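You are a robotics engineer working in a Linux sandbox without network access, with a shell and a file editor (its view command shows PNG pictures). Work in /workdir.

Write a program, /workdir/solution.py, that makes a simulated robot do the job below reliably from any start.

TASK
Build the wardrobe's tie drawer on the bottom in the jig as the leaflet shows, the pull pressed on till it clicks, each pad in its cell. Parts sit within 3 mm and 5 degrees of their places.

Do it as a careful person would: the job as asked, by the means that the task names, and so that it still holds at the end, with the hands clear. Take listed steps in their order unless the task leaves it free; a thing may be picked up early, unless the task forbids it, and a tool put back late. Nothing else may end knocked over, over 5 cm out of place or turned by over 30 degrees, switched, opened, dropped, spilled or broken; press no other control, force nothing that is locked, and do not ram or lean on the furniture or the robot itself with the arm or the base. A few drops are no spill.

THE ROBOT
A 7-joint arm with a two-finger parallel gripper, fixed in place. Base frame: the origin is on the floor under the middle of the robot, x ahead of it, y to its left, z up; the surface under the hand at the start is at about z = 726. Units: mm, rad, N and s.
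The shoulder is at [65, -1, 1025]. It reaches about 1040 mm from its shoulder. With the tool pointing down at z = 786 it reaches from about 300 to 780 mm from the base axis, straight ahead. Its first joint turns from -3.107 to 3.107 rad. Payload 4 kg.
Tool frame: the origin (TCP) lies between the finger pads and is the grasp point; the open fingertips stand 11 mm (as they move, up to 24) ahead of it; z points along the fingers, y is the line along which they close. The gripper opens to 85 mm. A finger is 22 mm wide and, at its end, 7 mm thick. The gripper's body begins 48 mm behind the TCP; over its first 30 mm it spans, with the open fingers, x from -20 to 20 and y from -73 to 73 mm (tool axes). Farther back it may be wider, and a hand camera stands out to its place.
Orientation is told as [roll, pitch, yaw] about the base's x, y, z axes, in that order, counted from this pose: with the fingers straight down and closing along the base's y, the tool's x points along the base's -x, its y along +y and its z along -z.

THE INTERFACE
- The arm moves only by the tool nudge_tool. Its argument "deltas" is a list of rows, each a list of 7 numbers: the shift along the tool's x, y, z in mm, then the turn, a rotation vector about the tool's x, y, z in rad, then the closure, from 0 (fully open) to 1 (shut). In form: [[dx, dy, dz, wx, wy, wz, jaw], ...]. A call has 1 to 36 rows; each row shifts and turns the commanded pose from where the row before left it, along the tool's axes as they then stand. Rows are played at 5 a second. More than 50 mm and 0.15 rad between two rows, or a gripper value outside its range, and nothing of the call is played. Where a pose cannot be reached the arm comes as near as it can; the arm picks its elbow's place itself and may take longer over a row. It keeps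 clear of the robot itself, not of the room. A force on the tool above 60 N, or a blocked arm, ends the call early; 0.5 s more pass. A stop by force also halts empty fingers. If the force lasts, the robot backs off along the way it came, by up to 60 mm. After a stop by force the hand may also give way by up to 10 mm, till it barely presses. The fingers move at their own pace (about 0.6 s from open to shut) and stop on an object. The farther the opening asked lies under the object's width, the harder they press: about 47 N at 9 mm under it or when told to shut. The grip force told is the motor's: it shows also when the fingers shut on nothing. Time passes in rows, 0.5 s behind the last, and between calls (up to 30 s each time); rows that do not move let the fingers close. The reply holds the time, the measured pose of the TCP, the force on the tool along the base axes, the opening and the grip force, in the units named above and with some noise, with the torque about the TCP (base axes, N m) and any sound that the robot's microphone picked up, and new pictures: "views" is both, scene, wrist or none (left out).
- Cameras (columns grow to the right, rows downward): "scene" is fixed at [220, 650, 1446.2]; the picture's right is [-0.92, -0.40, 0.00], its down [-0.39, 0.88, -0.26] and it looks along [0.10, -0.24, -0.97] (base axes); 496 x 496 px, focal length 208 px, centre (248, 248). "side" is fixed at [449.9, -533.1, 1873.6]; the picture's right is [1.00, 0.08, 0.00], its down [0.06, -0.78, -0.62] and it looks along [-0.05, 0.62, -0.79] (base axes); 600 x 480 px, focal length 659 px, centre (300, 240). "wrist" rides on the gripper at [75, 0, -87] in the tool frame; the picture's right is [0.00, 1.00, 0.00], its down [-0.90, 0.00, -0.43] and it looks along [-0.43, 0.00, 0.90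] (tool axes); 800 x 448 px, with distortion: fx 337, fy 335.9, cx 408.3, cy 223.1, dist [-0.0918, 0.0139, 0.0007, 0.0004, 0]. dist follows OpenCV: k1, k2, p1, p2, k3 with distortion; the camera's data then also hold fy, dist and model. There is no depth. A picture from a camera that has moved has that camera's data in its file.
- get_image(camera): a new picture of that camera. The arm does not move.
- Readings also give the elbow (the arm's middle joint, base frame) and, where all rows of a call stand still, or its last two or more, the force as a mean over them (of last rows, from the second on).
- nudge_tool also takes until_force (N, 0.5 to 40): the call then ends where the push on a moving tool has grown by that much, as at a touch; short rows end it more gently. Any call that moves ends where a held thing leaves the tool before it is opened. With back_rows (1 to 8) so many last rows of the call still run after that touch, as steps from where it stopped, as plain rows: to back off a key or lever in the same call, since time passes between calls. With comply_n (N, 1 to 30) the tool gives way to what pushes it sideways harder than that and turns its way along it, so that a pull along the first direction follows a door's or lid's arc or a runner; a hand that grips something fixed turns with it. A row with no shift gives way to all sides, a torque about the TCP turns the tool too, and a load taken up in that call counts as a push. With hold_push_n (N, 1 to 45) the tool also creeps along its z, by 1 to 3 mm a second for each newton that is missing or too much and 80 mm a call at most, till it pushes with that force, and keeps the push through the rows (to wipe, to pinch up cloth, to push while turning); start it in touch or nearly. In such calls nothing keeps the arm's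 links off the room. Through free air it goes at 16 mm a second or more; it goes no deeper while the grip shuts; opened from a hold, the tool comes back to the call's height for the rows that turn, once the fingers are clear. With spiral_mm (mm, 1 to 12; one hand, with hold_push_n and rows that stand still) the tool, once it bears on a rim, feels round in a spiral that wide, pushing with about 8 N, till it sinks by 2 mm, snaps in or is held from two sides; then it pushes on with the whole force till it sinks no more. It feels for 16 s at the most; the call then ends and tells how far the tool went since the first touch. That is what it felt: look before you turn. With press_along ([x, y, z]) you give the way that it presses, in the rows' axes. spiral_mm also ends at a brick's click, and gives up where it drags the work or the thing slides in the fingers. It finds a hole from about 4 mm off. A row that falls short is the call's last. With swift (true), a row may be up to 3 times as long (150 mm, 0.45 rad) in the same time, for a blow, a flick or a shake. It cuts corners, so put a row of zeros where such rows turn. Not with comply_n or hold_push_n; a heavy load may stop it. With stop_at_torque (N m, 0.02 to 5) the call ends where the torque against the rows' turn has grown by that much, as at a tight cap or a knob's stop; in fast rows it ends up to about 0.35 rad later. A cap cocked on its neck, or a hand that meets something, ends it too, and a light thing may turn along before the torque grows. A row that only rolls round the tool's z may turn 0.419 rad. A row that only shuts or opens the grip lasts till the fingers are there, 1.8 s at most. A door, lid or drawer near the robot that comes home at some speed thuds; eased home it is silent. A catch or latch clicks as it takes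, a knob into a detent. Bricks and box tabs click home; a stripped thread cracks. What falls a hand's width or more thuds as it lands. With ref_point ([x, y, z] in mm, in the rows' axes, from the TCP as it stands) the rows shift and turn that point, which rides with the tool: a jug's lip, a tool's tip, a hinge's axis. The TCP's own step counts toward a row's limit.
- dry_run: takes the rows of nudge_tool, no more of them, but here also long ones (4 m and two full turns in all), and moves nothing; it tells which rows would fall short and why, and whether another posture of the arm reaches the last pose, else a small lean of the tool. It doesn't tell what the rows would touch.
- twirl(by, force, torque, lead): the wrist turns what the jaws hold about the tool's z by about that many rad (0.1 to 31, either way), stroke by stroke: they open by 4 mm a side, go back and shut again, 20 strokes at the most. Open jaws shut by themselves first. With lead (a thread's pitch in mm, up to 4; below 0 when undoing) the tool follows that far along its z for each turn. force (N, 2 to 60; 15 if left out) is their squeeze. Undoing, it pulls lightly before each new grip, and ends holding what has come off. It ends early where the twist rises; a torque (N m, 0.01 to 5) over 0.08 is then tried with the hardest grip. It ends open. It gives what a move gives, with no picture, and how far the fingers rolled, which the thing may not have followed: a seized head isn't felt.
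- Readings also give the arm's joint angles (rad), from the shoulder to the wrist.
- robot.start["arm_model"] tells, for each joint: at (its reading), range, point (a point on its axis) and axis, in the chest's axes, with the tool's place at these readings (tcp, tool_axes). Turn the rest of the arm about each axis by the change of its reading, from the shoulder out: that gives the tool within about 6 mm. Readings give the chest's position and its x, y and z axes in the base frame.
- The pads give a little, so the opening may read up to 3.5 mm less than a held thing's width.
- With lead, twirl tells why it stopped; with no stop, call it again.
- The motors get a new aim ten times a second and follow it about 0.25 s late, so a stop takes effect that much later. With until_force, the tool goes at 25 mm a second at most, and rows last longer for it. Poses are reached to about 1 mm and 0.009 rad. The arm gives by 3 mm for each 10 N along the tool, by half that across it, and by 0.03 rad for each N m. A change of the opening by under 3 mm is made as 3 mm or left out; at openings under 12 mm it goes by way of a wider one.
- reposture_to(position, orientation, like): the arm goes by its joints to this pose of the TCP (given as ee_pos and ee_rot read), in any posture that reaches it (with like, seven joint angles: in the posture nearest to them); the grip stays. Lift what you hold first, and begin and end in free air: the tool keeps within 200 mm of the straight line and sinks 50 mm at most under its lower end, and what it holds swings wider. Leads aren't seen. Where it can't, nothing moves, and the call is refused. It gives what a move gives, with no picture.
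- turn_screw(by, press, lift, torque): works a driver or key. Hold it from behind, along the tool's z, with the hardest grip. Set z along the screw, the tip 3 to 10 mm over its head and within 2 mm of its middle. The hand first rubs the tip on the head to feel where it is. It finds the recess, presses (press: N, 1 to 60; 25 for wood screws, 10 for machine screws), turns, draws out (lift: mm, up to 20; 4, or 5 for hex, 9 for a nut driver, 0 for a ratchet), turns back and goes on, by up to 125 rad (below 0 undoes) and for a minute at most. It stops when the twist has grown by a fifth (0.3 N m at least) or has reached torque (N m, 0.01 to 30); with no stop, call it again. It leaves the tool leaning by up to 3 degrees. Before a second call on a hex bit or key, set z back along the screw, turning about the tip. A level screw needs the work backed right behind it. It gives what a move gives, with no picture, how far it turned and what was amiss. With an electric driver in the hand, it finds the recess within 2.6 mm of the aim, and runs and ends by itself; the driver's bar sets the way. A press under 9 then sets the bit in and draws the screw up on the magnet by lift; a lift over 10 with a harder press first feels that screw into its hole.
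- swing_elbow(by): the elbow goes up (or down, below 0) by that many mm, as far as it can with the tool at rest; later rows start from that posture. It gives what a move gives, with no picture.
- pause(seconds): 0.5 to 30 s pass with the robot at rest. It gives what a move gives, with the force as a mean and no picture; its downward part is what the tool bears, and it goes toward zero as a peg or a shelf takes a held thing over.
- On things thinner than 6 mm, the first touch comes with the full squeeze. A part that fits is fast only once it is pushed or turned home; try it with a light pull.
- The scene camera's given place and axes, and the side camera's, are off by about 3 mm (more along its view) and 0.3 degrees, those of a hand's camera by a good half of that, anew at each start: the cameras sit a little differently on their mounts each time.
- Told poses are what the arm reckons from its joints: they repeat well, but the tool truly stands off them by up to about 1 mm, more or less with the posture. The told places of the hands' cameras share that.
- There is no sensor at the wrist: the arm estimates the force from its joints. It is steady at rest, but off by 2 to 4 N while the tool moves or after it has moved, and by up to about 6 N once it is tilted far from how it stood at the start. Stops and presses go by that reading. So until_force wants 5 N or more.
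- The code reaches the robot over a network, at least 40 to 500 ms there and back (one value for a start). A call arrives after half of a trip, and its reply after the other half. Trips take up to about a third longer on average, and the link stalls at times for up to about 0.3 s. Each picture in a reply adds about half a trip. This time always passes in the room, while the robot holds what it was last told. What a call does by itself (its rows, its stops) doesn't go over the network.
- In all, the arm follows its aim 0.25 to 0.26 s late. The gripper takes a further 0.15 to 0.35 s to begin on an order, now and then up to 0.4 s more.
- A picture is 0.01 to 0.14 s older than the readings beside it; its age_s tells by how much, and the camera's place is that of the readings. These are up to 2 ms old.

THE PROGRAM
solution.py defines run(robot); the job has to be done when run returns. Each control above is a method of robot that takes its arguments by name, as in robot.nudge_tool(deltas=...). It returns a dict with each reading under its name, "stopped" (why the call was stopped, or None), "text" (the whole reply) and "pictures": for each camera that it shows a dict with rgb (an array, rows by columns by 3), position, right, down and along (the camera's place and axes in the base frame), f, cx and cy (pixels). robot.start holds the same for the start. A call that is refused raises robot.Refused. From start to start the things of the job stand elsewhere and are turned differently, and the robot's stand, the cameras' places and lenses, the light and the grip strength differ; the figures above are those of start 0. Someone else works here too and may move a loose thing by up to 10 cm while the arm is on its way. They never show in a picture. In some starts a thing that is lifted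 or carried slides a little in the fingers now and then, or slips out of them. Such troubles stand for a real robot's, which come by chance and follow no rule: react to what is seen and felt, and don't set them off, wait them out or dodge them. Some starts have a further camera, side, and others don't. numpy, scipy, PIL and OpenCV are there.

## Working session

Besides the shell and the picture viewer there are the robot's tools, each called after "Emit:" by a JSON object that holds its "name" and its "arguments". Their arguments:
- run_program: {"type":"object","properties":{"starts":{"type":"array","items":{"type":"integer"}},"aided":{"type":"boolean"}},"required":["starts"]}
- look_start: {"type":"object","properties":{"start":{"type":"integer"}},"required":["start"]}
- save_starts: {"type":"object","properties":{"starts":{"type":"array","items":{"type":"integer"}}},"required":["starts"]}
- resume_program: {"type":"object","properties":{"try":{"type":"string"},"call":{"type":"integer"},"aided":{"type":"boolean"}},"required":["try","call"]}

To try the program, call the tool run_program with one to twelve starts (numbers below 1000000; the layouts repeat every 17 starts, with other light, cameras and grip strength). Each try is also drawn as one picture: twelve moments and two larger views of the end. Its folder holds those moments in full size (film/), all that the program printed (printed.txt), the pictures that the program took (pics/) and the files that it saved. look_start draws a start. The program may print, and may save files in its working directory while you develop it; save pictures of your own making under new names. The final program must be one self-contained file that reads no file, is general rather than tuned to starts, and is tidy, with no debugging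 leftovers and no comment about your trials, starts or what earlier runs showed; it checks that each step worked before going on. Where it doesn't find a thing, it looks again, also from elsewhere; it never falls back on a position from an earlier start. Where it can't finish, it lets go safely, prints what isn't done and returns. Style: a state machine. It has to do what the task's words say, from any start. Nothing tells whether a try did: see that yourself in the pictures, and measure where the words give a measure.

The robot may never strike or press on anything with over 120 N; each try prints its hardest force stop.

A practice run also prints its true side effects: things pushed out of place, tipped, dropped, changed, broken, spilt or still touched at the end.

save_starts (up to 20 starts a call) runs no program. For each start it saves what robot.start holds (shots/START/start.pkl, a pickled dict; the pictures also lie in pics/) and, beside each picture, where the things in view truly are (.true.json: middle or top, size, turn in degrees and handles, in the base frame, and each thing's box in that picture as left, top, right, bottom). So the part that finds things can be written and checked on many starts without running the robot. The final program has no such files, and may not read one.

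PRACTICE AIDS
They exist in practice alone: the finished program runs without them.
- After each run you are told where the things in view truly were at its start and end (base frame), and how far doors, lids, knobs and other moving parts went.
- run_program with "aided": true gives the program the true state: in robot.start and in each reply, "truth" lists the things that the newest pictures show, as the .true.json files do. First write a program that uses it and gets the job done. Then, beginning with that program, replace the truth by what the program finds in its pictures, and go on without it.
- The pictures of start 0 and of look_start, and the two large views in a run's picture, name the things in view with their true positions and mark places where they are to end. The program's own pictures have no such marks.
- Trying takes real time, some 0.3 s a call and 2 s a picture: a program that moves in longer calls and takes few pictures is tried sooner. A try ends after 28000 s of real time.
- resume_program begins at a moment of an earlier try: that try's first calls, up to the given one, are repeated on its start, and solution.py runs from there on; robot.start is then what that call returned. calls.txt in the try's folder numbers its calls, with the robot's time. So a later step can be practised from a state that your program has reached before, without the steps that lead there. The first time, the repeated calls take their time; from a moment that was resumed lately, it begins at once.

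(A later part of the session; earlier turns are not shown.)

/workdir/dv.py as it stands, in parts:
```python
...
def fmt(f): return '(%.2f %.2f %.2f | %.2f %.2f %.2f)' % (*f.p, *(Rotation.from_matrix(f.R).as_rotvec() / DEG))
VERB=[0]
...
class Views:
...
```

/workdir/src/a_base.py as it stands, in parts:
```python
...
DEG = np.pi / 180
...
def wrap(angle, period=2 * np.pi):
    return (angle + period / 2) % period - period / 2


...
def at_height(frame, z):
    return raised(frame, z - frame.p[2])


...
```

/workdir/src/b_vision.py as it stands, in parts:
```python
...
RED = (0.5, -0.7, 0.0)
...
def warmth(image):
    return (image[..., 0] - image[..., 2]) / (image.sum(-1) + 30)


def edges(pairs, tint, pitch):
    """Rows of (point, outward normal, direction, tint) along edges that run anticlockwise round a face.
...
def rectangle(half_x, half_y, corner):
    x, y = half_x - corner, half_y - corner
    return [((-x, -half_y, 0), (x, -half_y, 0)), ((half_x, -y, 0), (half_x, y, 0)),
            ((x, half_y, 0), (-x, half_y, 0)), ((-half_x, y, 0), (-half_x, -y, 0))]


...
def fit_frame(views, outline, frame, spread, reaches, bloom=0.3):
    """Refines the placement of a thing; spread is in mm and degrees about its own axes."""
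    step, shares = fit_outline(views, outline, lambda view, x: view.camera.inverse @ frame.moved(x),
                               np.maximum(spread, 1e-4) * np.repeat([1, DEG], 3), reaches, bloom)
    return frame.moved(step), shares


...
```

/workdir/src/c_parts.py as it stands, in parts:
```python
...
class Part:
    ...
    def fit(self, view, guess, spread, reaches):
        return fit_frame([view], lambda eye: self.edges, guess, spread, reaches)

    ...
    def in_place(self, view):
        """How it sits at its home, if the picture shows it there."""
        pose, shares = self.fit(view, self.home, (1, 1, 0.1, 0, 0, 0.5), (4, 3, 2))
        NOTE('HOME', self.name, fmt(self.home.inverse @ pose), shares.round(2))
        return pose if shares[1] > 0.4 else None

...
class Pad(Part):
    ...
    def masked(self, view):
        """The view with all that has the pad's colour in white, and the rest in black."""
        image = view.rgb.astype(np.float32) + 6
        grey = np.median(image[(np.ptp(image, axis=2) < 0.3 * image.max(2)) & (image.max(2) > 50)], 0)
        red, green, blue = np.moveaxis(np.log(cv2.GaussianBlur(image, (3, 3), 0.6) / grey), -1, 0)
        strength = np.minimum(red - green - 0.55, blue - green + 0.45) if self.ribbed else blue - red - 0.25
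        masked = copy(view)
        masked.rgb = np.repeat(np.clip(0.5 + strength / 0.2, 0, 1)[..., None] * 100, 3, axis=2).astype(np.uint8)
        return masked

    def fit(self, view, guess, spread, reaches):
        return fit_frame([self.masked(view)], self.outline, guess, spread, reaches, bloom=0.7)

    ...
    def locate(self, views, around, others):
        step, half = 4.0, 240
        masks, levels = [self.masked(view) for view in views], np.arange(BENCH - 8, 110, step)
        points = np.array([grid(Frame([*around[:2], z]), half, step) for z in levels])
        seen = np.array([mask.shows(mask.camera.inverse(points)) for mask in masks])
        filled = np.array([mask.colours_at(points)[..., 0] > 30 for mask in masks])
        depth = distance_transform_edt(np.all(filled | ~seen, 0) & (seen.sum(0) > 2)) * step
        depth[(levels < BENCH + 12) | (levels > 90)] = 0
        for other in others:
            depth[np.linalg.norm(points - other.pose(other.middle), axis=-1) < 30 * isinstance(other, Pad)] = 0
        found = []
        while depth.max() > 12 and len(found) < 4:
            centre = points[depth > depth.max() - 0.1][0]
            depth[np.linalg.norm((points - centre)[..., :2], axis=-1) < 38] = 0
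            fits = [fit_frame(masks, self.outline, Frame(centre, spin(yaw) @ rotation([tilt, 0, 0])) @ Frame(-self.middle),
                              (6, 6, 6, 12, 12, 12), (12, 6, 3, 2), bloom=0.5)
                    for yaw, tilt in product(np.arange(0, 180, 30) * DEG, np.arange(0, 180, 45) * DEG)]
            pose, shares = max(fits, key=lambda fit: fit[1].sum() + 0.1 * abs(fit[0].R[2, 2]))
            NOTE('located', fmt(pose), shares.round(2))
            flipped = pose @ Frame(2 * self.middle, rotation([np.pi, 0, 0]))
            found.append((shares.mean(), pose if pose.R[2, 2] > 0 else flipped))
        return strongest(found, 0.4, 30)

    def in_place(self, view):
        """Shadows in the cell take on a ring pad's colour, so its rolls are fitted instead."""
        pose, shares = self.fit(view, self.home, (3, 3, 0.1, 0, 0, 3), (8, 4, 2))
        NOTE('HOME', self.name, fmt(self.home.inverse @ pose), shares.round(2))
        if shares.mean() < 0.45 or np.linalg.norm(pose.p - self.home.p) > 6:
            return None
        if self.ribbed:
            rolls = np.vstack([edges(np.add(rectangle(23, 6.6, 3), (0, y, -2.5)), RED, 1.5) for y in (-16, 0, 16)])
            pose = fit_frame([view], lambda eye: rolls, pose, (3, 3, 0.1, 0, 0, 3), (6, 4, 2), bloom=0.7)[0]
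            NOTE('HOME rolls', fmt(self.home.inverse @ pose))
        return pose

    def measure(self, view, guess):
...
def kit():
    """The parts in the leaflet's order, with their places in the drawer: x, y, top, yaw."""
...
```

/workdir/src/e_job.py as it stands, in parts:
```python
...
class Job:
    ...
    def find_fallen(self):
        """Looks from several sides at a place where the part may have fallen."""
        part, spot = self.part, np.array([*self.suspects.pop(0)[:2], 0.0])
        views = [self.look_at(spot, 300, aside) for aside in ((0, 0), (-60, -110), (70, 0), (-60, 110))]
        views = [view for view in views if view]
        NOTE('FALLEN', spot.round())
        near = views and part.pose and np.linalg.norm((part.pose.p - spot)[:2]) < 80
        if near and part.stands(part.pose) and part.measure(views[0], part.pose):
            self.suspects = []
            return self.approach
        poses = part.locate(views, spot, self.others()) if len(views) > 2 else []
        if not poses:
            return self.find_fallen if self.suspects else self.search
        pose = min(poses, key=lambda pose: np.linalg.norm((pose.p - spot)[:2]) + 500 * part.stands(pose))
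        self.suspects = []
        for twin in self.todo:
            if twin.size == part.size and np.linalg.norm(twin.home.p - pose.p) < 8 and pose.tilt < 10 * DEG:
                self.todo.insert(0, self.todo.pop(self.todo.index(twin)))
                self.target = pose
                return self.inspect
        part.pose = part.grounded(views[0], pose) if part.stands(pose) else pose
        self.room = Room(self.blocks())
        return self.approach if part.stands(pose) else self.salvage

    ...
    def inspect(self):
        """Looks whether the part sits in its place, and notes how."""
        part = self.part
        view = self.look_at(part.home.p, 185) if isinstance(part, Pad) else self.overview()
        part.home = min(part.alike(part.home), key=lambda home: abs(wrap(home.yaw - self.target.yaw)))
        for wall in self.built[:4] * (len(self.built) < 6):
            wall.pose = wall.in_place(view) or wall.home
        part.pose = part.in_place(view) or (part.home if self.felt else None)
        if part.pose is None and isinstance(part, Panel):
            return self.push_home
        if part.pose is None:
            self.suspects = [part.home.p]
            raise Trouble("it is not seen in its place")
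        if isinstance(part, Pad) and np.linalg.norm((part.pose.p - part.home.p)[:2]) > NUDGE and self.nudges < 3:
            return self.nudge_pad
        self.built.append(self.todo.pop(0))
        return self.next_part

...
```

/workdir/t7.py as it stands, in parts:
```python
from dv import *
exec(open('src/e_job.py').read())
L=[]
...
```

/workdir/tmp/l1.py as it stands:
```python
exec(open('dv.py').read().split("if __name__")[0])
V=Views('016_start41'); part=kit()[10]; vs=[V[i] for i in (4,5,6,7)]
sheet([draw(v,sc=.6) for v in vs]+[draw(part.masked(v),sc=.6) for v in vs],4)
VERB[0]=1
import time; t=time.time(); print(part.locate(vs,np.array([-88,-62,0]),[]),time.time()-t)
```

View /workdir/tmp/m.png

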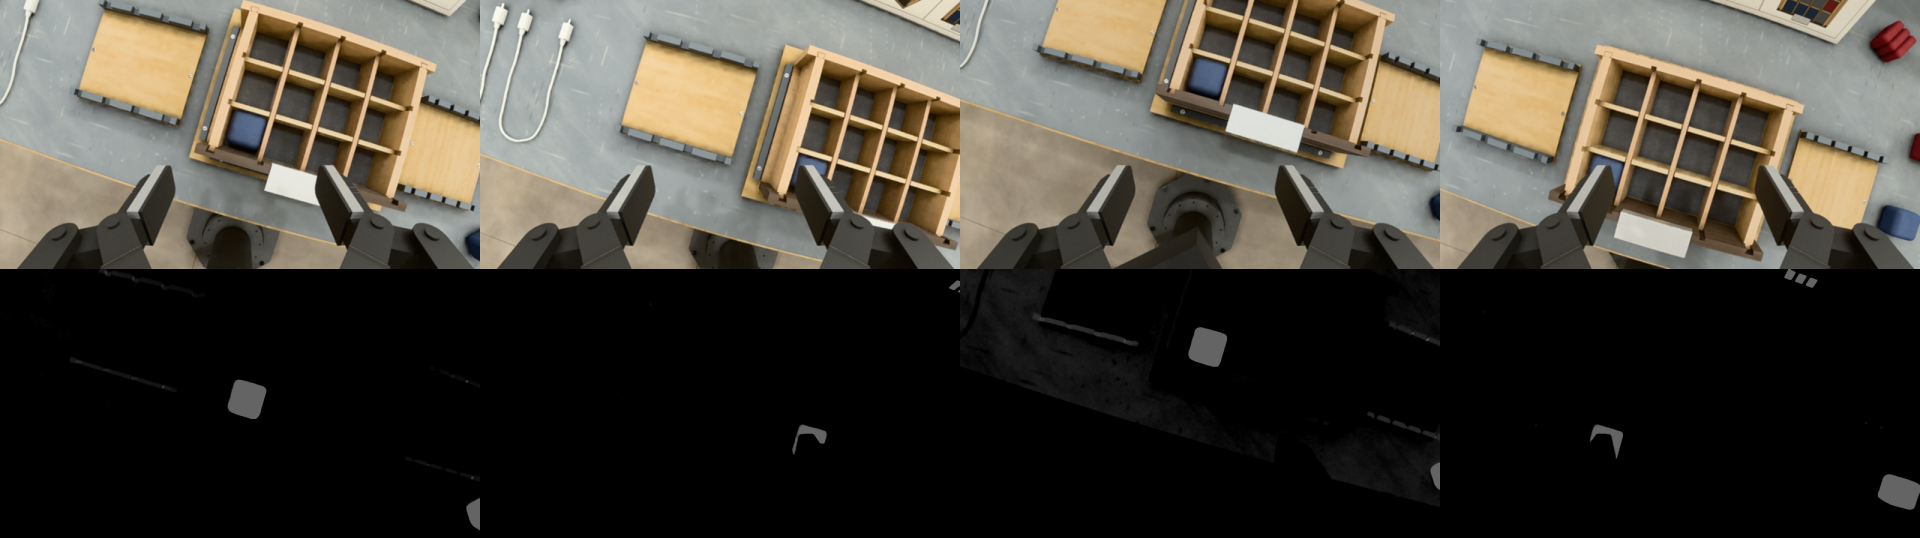

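```bash
cd /workdir; python - <<'E'
p='src/c_parts.py'; s=open(p).read()
def rep(a,b):
    global s
    assert s.count(a)==1,(s.count(a),a)
    s=s.replace(a,b)
rep('''        grey = np.median(image[(np.ptp(image, axis=2) < 0.3 * image.max(2)) & (image.max(2) > 50)], 0)
''','''        greys = image[(np.ptp(image, axis=2) < 0.3 * image.max(2)) & (image.max(2) > 50)]
        grey = np.median(greys[warmth(greys) <= np.median(warmth(greys))], 0)
''')
rep('''        pose, shares = self.fit(view, self.home, (3, 3, 0.1, 0, 0, 3), (8, 4, 2))
        NOTE('HOME', self.name, fmt(self.home.inverse @ pose), shares.round(2))
        if shares.mean() < 0.45 or np.linalg.norm(pose.p - self.home.p) > 6:
            return None
        if self.ribbed:
            rolls = np.vstack([edges(np.add(rectangle(23, 6.6, 3), (0, y, -2.5)), RED, 1.5) for y in (-16, 0, 16)])
            pose = fit_frame([view], lambda eye: rolls, pose, (3, 3, 0.1, 0, 0, 3), (6, 4, 2), bloom=0.7)[0]
            NOTE('HOME rolls', fmt(self.home.inverse @ pose))
        return pose
''','''        pose, shares = self.fit(view, self.home, (3, 3, 12, 0, 0, 3), (16, 8, 4, 2))
        NOTE('HOME', self.name, fmt(self.home.inverse @ pose), shares.round(2))
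        if shares.mean() < 0.5 or np.any(np.abs(pose.p - self.home.p) > (6, 6, 13)):
            return None
        level = at_height(pose, self.home.p[2]), (3, 3, 0.1, 0, 0, 3), (6, 4, 2)
        rolls = np.vstack([edges(np.add(rectangle(22.8, 6.6, 3), (0, y, -2.5)), RED, 1.5) for y in (-16, 0, 16)])
        return (fit_frame([view], lambda eye: rolls, *level, bloom=0.7) if self.ribbed else self.fit(view, *level))[0]
''')
rep("(seen.sum(0) > 2)","(seen.sum(0) > 1)")
open(p,'w').write(s)
p='src/e_job.py'; s=open(p).read()
rep("((0, 0), (-60, -110), (70, 0), (-60, 110))","((20, 0), (75, -100), (75, 100), (-50, 0))")
rep('''        if isinstance(part, Pad) and np.linalg.norm((part.pose.p''','''        NOTE('SITS', (part.pose.p - part.home.p).round(2), round(wrap(part.pose.yaw - part.home.yaw) / DEG, 1))
        if isinstance(part, Pad) and np.linalg.norm((part.pose.p''')
open(p,'w').write(s)
E
python tmp/l1.py; cat > tmp/p7.py <<'E'
exec(open('dv.py').read().split("if __name__")[0])
K=kit(); VERB[0]=0; G=[]
def NOTE(*a): G.append(a)
for r in ('013_start34','013_start37','013_start40','013_start41','013_start43','015_start41','016_start41'):
    V=Views(r); N=open(f'runs/{r}/notes.txt').read().split('\n'); out=r
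    for l in N:
        if l.startswith('##'): st=l.split()[1]; nm=' '.join(l.split()[2:])
        if l.startswith('  view') and ('pad' in nm or 'cush' in nm) and st=='inspect':
            part=[p for p in K if p.name==nm][0]; q=part.in_place(V[int(l.split()[1])]); out+=' | %s z%s %.2f'%(q and (q.p-part.home.p)[:2].round(1),G[-1][2].split()[2],G[-1][3].mean())
    print(out)
E
python tmp/p7.py
```

```text
      located (-66.03 -61.34 52.96 | 71.41 59.90 78.43) [0.42 0.68]
      candidate 0.55 (-66.03 -61.34 52.96 | 71.41 59.90 78.43)
[<__main__.Frame object at 0x7f8c9dc0acf0>] 3.518728017807007
013_start34 | [ 1.4 -1.1] z-6.41 0.77 | [-0.4 -1.1] z1.01 1.00 | [-0.6 -0.4] z1.40 1.00 | [-3.8  1.5] z5.39 0.58 | [ 1.4 -0.2] z1.77 0.67
013_start37 | [ 2.  -0.7] z-0.97 0.97 | [ 0.5 -0.2] z4.71 1.00 | [ 0.1 -0.2] z3.12 0.97 | [0.7 1.2] z6.01 0.79
013_start40 | [0.9 1.4] z1.29 0.83 | [1.2 0.9] z1.16 0.96 | [-0.   1.4] z1.20 0.98 | [1.7 0.8] z3.65 0.66 | [0.3 5.9] z9.67 0.55
013_start41 | [1.1 0.4] z-8.79 0.78 | [-0.3 -0.2] z0.09 1.00 | [-1.  -0.4] z-0.62 1.00 | [-1.4  1.5] z-1.61 0.85 | [-0.8  1.6] z-6.97 0.93
013_start43 | [1.  1.6] z-3.02 0.94 | [0.4 0.6] z3.57 1.00 | [0.1 0.9] z5.08 1.00 | [-0.7  0.1] z3.63 0.75 | [-1.8  2.3] z-4.60 0.67
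015_start41 | [0.2 1.8] z-3.67 0.83 | [-0.1  1.6] z-1.15 0.97 | [0.5 1.2] z-0.50 1.00 | [-0.3  3.7] z-4.50 0.96 | [0.1 0.6] z-2.15 0.86
016_start41 | None z29.42 0.64
```

```bash
cd /workdir && ls && wc -l src/*.py && cat mk.sh && cat src/a_base.py src/b_vision.py
```

```text
an.py
an4.py
an5.py
an6.py
dv.py
ex1.py
ex2.py
ex3.py
ex4.py
ex5.py
ex6.py
ex7.py
geo1.py
geo2.py
lib0.py
m2.py
mk.sh
mkres.py
mock.py
mont.py
pics
runs
sc.py
shots
show.py
solution.py
src
src_012
src_013b
src_old
start0
t1.py
t2.py
t3.py
t4.py
t5.py
t6.py
t7.py
t8.py
tmp
vis0.py
   95 src/a_base.py
  180 src/b_vision.py
  129 src/c_jig.py
  341 src/c_parts.py
  214 src/d_arm.py
  517 src/e_job.py
   74 src/e_test.py
   88 src/z_dev.py
 1638 total
#!/bin/bash
cd /workdir; (cat src/{a_base,b_vision,c_jig,c_parts,d_arm,e_job}.py; echo; echo "DEV = dict($1)"; cat src/z_dev.py) > solution.py; python -c "import ast;ast.parse(open('solution.py').read())"
"""Builds the wardrobe's tie drawer in its jig, guided by the wrist camera.

Lengths are in mm. Once the jig is found, all places are told in its frame: the origin is the
middle of the drawer bottom's top face, x runs to the right and y towards the drawer's back.
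"""
from copy import copy
from dataclasses import dataclass
from itertools import product

import cv2
import numpy as np
from scipy.ndimage import distance_transform_edt, gaussian_filter1d, map_coordinates
from scipy.spatial.transform import Rotation

# ---------------------------------------------------------------- geometry

DEG = np.pi / 180
UP = np.array([0.0, 0.0, 1.0])
FINGERS_DOWN = np.diag([-1.0, 1.0, -1.0])
CAMERA_IN_TOOL = np.array([75.0, 0.0, -87.0])


def wrap(angle, period=2 * np.pi):
    return (angle + period / 2) % period - period / 2


def unit(vector):
    return vector / np.linalg.norm(vector, axis=-1, keepdims=True)


def rotation(vector):
    return Rotation.from_rotvec(np.array(vector, float)).as_matrix()


def spin(angle):
    return rotation(UP * angle)


def heading(angle):
    return np.array([np.cos(angle), np.sin(angle), 0.0])


class Frame:
    """A rigid placement: maps points from its own axes to those that it is told in."""

    def __init__(self, p=(0.0, 0.0, 0.0), R=np.eye(3)):
        self.p, self.R = np.array(p, float), np.array(R, float)

    @classmethod
    def level(cls, x, y, z, yaw):
        return cls((x, y, z), spin(yaw))

    def __call__(self, points):
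        return np.asarray(points, float) @ self.R.T + self.p

    def __matmul__(self, other):
        return Frame(self(other.p), self.R @ other.R)

    @property
    def inverse(self):
        return Frame(-self.R.T @ self.p, self.R.T)

    @property
    def yaw(self):
        return np.arctan2(self.R[1, 0], self.R[0, 0])

    @property
    def tilt(self):
        return np.arccos(np.clip(self.R[2, 2], -1, 1))

    def moved(self, step):
        """Shifted by step[:3] and turned by step[3:6], both in its own axes."""
        return self @ Frame(step[:3], rotation(step[3:6]))


def raised(frame, height):
    return Frame(frame.p + UP * height, frame.R)


def at_height(frame, z):
    return raised(frame, z - frame.p[2])


def tool_frame(p, yaw, lean=(0.0, 0.0)):
    """The hand with its fingers down and its camera on the side opposite to heading(yaw)."""
    return Frame(p, rotation([lean[0], lean[1], 0.0]) @ spin(yaw) @ FINGERS_DOWN)


def yaw_and_lean(R):
    axis = np.cross(-UP, R[:, 2])
    lean = axis * np.arctan2(np.linalg.norm(axis), -R[2, 2]) / max(np.linalg.norm(axis), 1e-12)
    upright = rotation(-lean) @ R @ FINGERS_DOWN
    return np.arctan2(upright[1, 0], upright[0, 0]), lean[:2]


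# ---------------------------------------------------------------- pictures

BRIGHT = (0.4, 0.5, 0.1)
COOL = (-0.8, -0.4, 0.5)
RED = (0.5, -0.7, 0.0)
ANY = (0.0, 0.0, 0.0)


class View:
    """A wrist picture, with the places of the tool and the camera that it was taken from."""

    def __init__(self, picture, tool, eye, opening):
        self.rgb = np.asarray(picture["rgb"], np.uint8)
        self.tool, self.camera, self.opening = tool, tool @ eye, opening
        self.focal = np.array([picture["f"], picture.get("fy", picture["f"])])
        self.centre = np.array([picture["cx"], picture["cy"]]) - 0.5
        self.dist = np.array(picture.get("dist", np.zeros(5)), float)

    def pixels(self, local):
        """Where points given in the camera's axes show."""
        x, y = np.clip(np.moveaxis(local[..., :2] / np.maximum(local[..., 2:], 1e-3), -1, 0), -2, 2)
        k1, k2, p1, p2, k3 = self.dist
        r2 = x * x + y * y
        gain = 1 + r2 * (k1 + r2 * (k2 + r2 * k3))
        bent = np.stack([x * gain + 2 * p1 * x * y + p2 * (r2 + 2 * x * x),
                         y * gain + p1 * (r2 + 2 * y * y) + 2 * p2 * x * y], -1)
        return bent * self.focal + self.centre

    def shows(self, local):
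        """Which points, in the camera's axes, lie in the picture and not behind the fingers."""
        pixels = self.pixels(local)
        inside = np.all((pixels > 4) & (pixels < np.array(self.rgb.shape[1::-1]) - 5), -1)
        x, y = np.moveaxis((pixels - self.centre) / self.focal, -1, 0)
        half, below = self.opening / 2, y - 0.03 - 0.09 * (self.opening / 85) ** 2
        finger = ((below > 0) & (np.abs(local[..., 0]) > half + 1.5) & (np.abs(x) > half / 140)
                  & (np.abs(x) < half / 125 + 0.12 + 1.2 * below + 3 * np.maximum(y - 0.3, 0)))
        return inside & ~finger & (y < 0.59)

    def colours(self, pixels):
        return np.stack([map_coordinates(self.rgb[..., k], [pixels[..., 1], pixels[..., 0]], np.float32,
                                         order=1, mode="nearest") for k in range(3)], -1)

    def colours_at(self, points):
        return self.colours(self.pixels(self.camera.inverse(points)))

    def plan(self, frame, half, step):
        """The picture laid on a square of frame's xy plane (rows along y), and where that is seen."""
        local = self.camera.inverse(grid(frame, half, step))
        image = cv2.remap(self.rgb, self.pixels(local).astype(np.float32), None, cv2.INTER_LINEAR,
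                          borderMode=cv2.BORDER_REPLICATE)
        return image.astype(np.float32), self.shows(local)


def grid(frame, half, step):
    ticks = np.arange(-round(half / step), round(half / step) + 1) * step
    return frame(np.stack(np.meshgrid(ticks, ticks, [0.0]), -1)[:, :, 0])


def warmth(image):
    return (image[..., 0] - image[..., 2]) / (image.sum(-1) + 30)


def edges(pairs, tint, pitch):
    """Rows of (point, outward normal, direction, tint) along edges that run anticlockwise round a face.

    The tint is the mix of colours that falls off outwards; ANY takes any change of colour.
    """
    rows = []
    for start, end in np.array(pairs, float):
        length = np.linalg.norm(end - start)
        along, count = (end - start) / length, max(2, round(length / pitch))
        rows += [[*(start + along * length * (k + 0.5) / count), *np.cross(along, UP), *along, *tint] for k in range(count)]
    return np.array(rows)


def silhouette(size, rounding, eye, marks, tint):
    """Such rows for the outline of a box with rounded edges under the origin, as seen from eye.

    They are set at marks, which are distances from the middle of the edges along x, y and z.
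    """
    rows, middle = [], -UP * size[2] / 2
    for k, signs, side in product(range(3), product((-1, 1), repeat=2), (-1, 1)):
        along, outward = np.eye(3)[k], np.insert(signs, k, 0)
        corner = middle + outward * (np.divide(size, 2) - rounding)
        sight = (eye - corner) * (1 - along)
        normal = rotation(along * side * np.arccos(min(1, rounding / np.linalg.norm(sight)))) @ unit(sight)
        if np.all(normal * outward >= 0):
            rows += [[*(corner + rounding * normal + mark * along), *normal, *along, *tint] for mark in marks[k]]
    return np.array(rows)


def rectangle(half_x, half_y, corner):
    x, y = half_x - corner, half_y - corner
    return [((-x, -half_y, 0), (x, -half_y, 0)), ((half_x, -y, 0), (half_x, y, 0)),
            ((x, half_y, 0), (-x, half_y, 0)), ((-half_x, y, 0), (-half_x, -y, 0))]


def trace(view, local, outline, reach):
    """Looks across each visible outline point for its edge, `local` being the thing's frame
    in the camera's axes. Returns those points, the pixels found and the directions looked in."""
    outline = outline(local.inverse.p)
    outline = outline[view.shows(local(outline[:, :3]))]
    points, normals, directions, tints = np.split(outline, 4, axis=1)
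    pixels = view.pixels(local(points))
    along = view.pixels(local(points + 0.1 * directions)) - pixels
    across = along[:, ::-1] * [1, -1] / (np.linalg.norm(along, axis=1, keepdims=True) + 1e-12)
    across *= np.sign(np.sum((view.pixels(local(points + 0.1 * normals)) - pixels) * across, 1))[:, None]
    steps = np.arange(-reach - 2, reach + 2.01, 0.25)
    profile = view.colours(pixels[:, None] + steps[:, None] * across[:, None])
    change = -4 * gaussian_filter1d(profile, 2.5, axis=1, order=1, mode="nearest")
    fall = np.where(tints.any(1)[:, None], np.einsum("nsc,nc->ns", change, tints),
                    np.linalg.norm(change, axis=2) / 1.7)
    best = np.clip(np.argmax(np.minimum(fall, 15 + fall / 10) * (1 - 0.4 * (steps / (reach + 2)) ** 2), 1),
                   2, len(steps) - 3)
    rows = np.arange(len(best))
    for _ in range(4):
        best = np.clip(best + np.sign(fall[rows, best + 1] - fall[rows, best - 1]).astype(int), 2, len(steps) - 3)
    before, peak, after = (fall[rows, best + k] for k in (-2, 0, 2))
    offset = steps[best] + 0.25 * np.clip((before - after) / (before - 2 * peak + after - 1e-9), -3, 3)
    offset[(peak < 2.5) | (np.abs(offset) > reach)] = 1e3
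    return outline, pixels + offset[:, None] * across, across


def fit_outline(views, outline, placement, spread, reaches, bloom=0.3):
    """Finds the parameters, each about 0 +- spread, that lay outline(eye) on its pictures.

    All edges may show displaced outwards by about bloom pixels. Also returns the share of the
    visible points that then lie on an edge, for the outline's ends and for its flanks (along x).
    """
    spread = np.append(spread, bloom)
    x = np.zeros(len(spread))

    def misses(x):
        return np.concatenate([np.sum((view.pixels(placement(view, x)(seen[:, :3])) - pixels) * across, 1)
                               for view, (seen, pixels, across) in zip(views, found)]) + x[-1]

    for reach in reaches:
        found = [trace(view, placement(view, x), outline, reach) for view in views]
        soft = max(0.35, reach / 4)
        for _ in range(4):
            miss = misses(x)
            slope = np.stack([(misses(x + step) - miss) * 1e3 for step in np.diag(spread) / 1e3], 1)
            weight = (np.abs(miss) < 100) / (soft ** 2 + miss ** 2)
            x -= spread * np.linalg.solve(slope.T * weight @ slope + np.eye(len(x)),
                                          slope.T * weight @ miss + x / spread)
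    hit = np.abs(misses(x)) < 0.5 + bloom
    end = np.concatenate([np.abs(seen[:, 6]) < 0.7 for seen, _, _ in found])
    return x[:-1], np.array([hit[group].sum() / max(group.sum(), 4) for group in (end, ~end)])


def fit_frame(views, outline, frame, spread, reaches, bloom=0.3):
    """Refines the placement of a thing; spread is in mm and degrees about its own axes."""
    step, shares = fit_outline(views, outline, lambda view, x: view.camera.inverse @ frame.moved(x),
                               np.maximum(spread, 1e-4) * np.repeat([1, DEG], 3), reaches, bloom)
    return frame.moved(step), shares


def correlate(image, seen, template):
    """Normalised correlation over the seen pixels, weighted by the share of the template seen."""
    used = np.isfinite(template).astype(np.float32)
    pattern = np.nan_to_num(template).astype(np.float32)
    seen = seen.astype(np.float32)
    image = image.astype(np.float32) * seen

    def total(a, b):
        return cv2.filter2D(a, -1, b, borderType=cv2.BORDER_CONSTANT)

    count = np.maximum(total(seen, used), 1)
    mean_image, mean_pattern = total(image, used) / count, total(seen, pattern) / count
    common = total(image, pattern) / count - mean_image * mean_pattern
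    own = np.maximum(total(image * image, used) / count - mean_image ** 2, 1e-4)
    other = np.maximum(total(seen, pattern ** 2) / count - mean_pattern ** 2, 1e-3)
    return common / np.sqrt(own * other) * np.sqrt(count / used.sum())


def patch(half, step, yaw):
    """How far each cell of a square patch of a plan lies from a thing's middle, along and across it."""
    return np.moveaxis(np.abs(grid(Frame(R=spin(-yaw)), half, step)[..., :2]), -1, 0)
```

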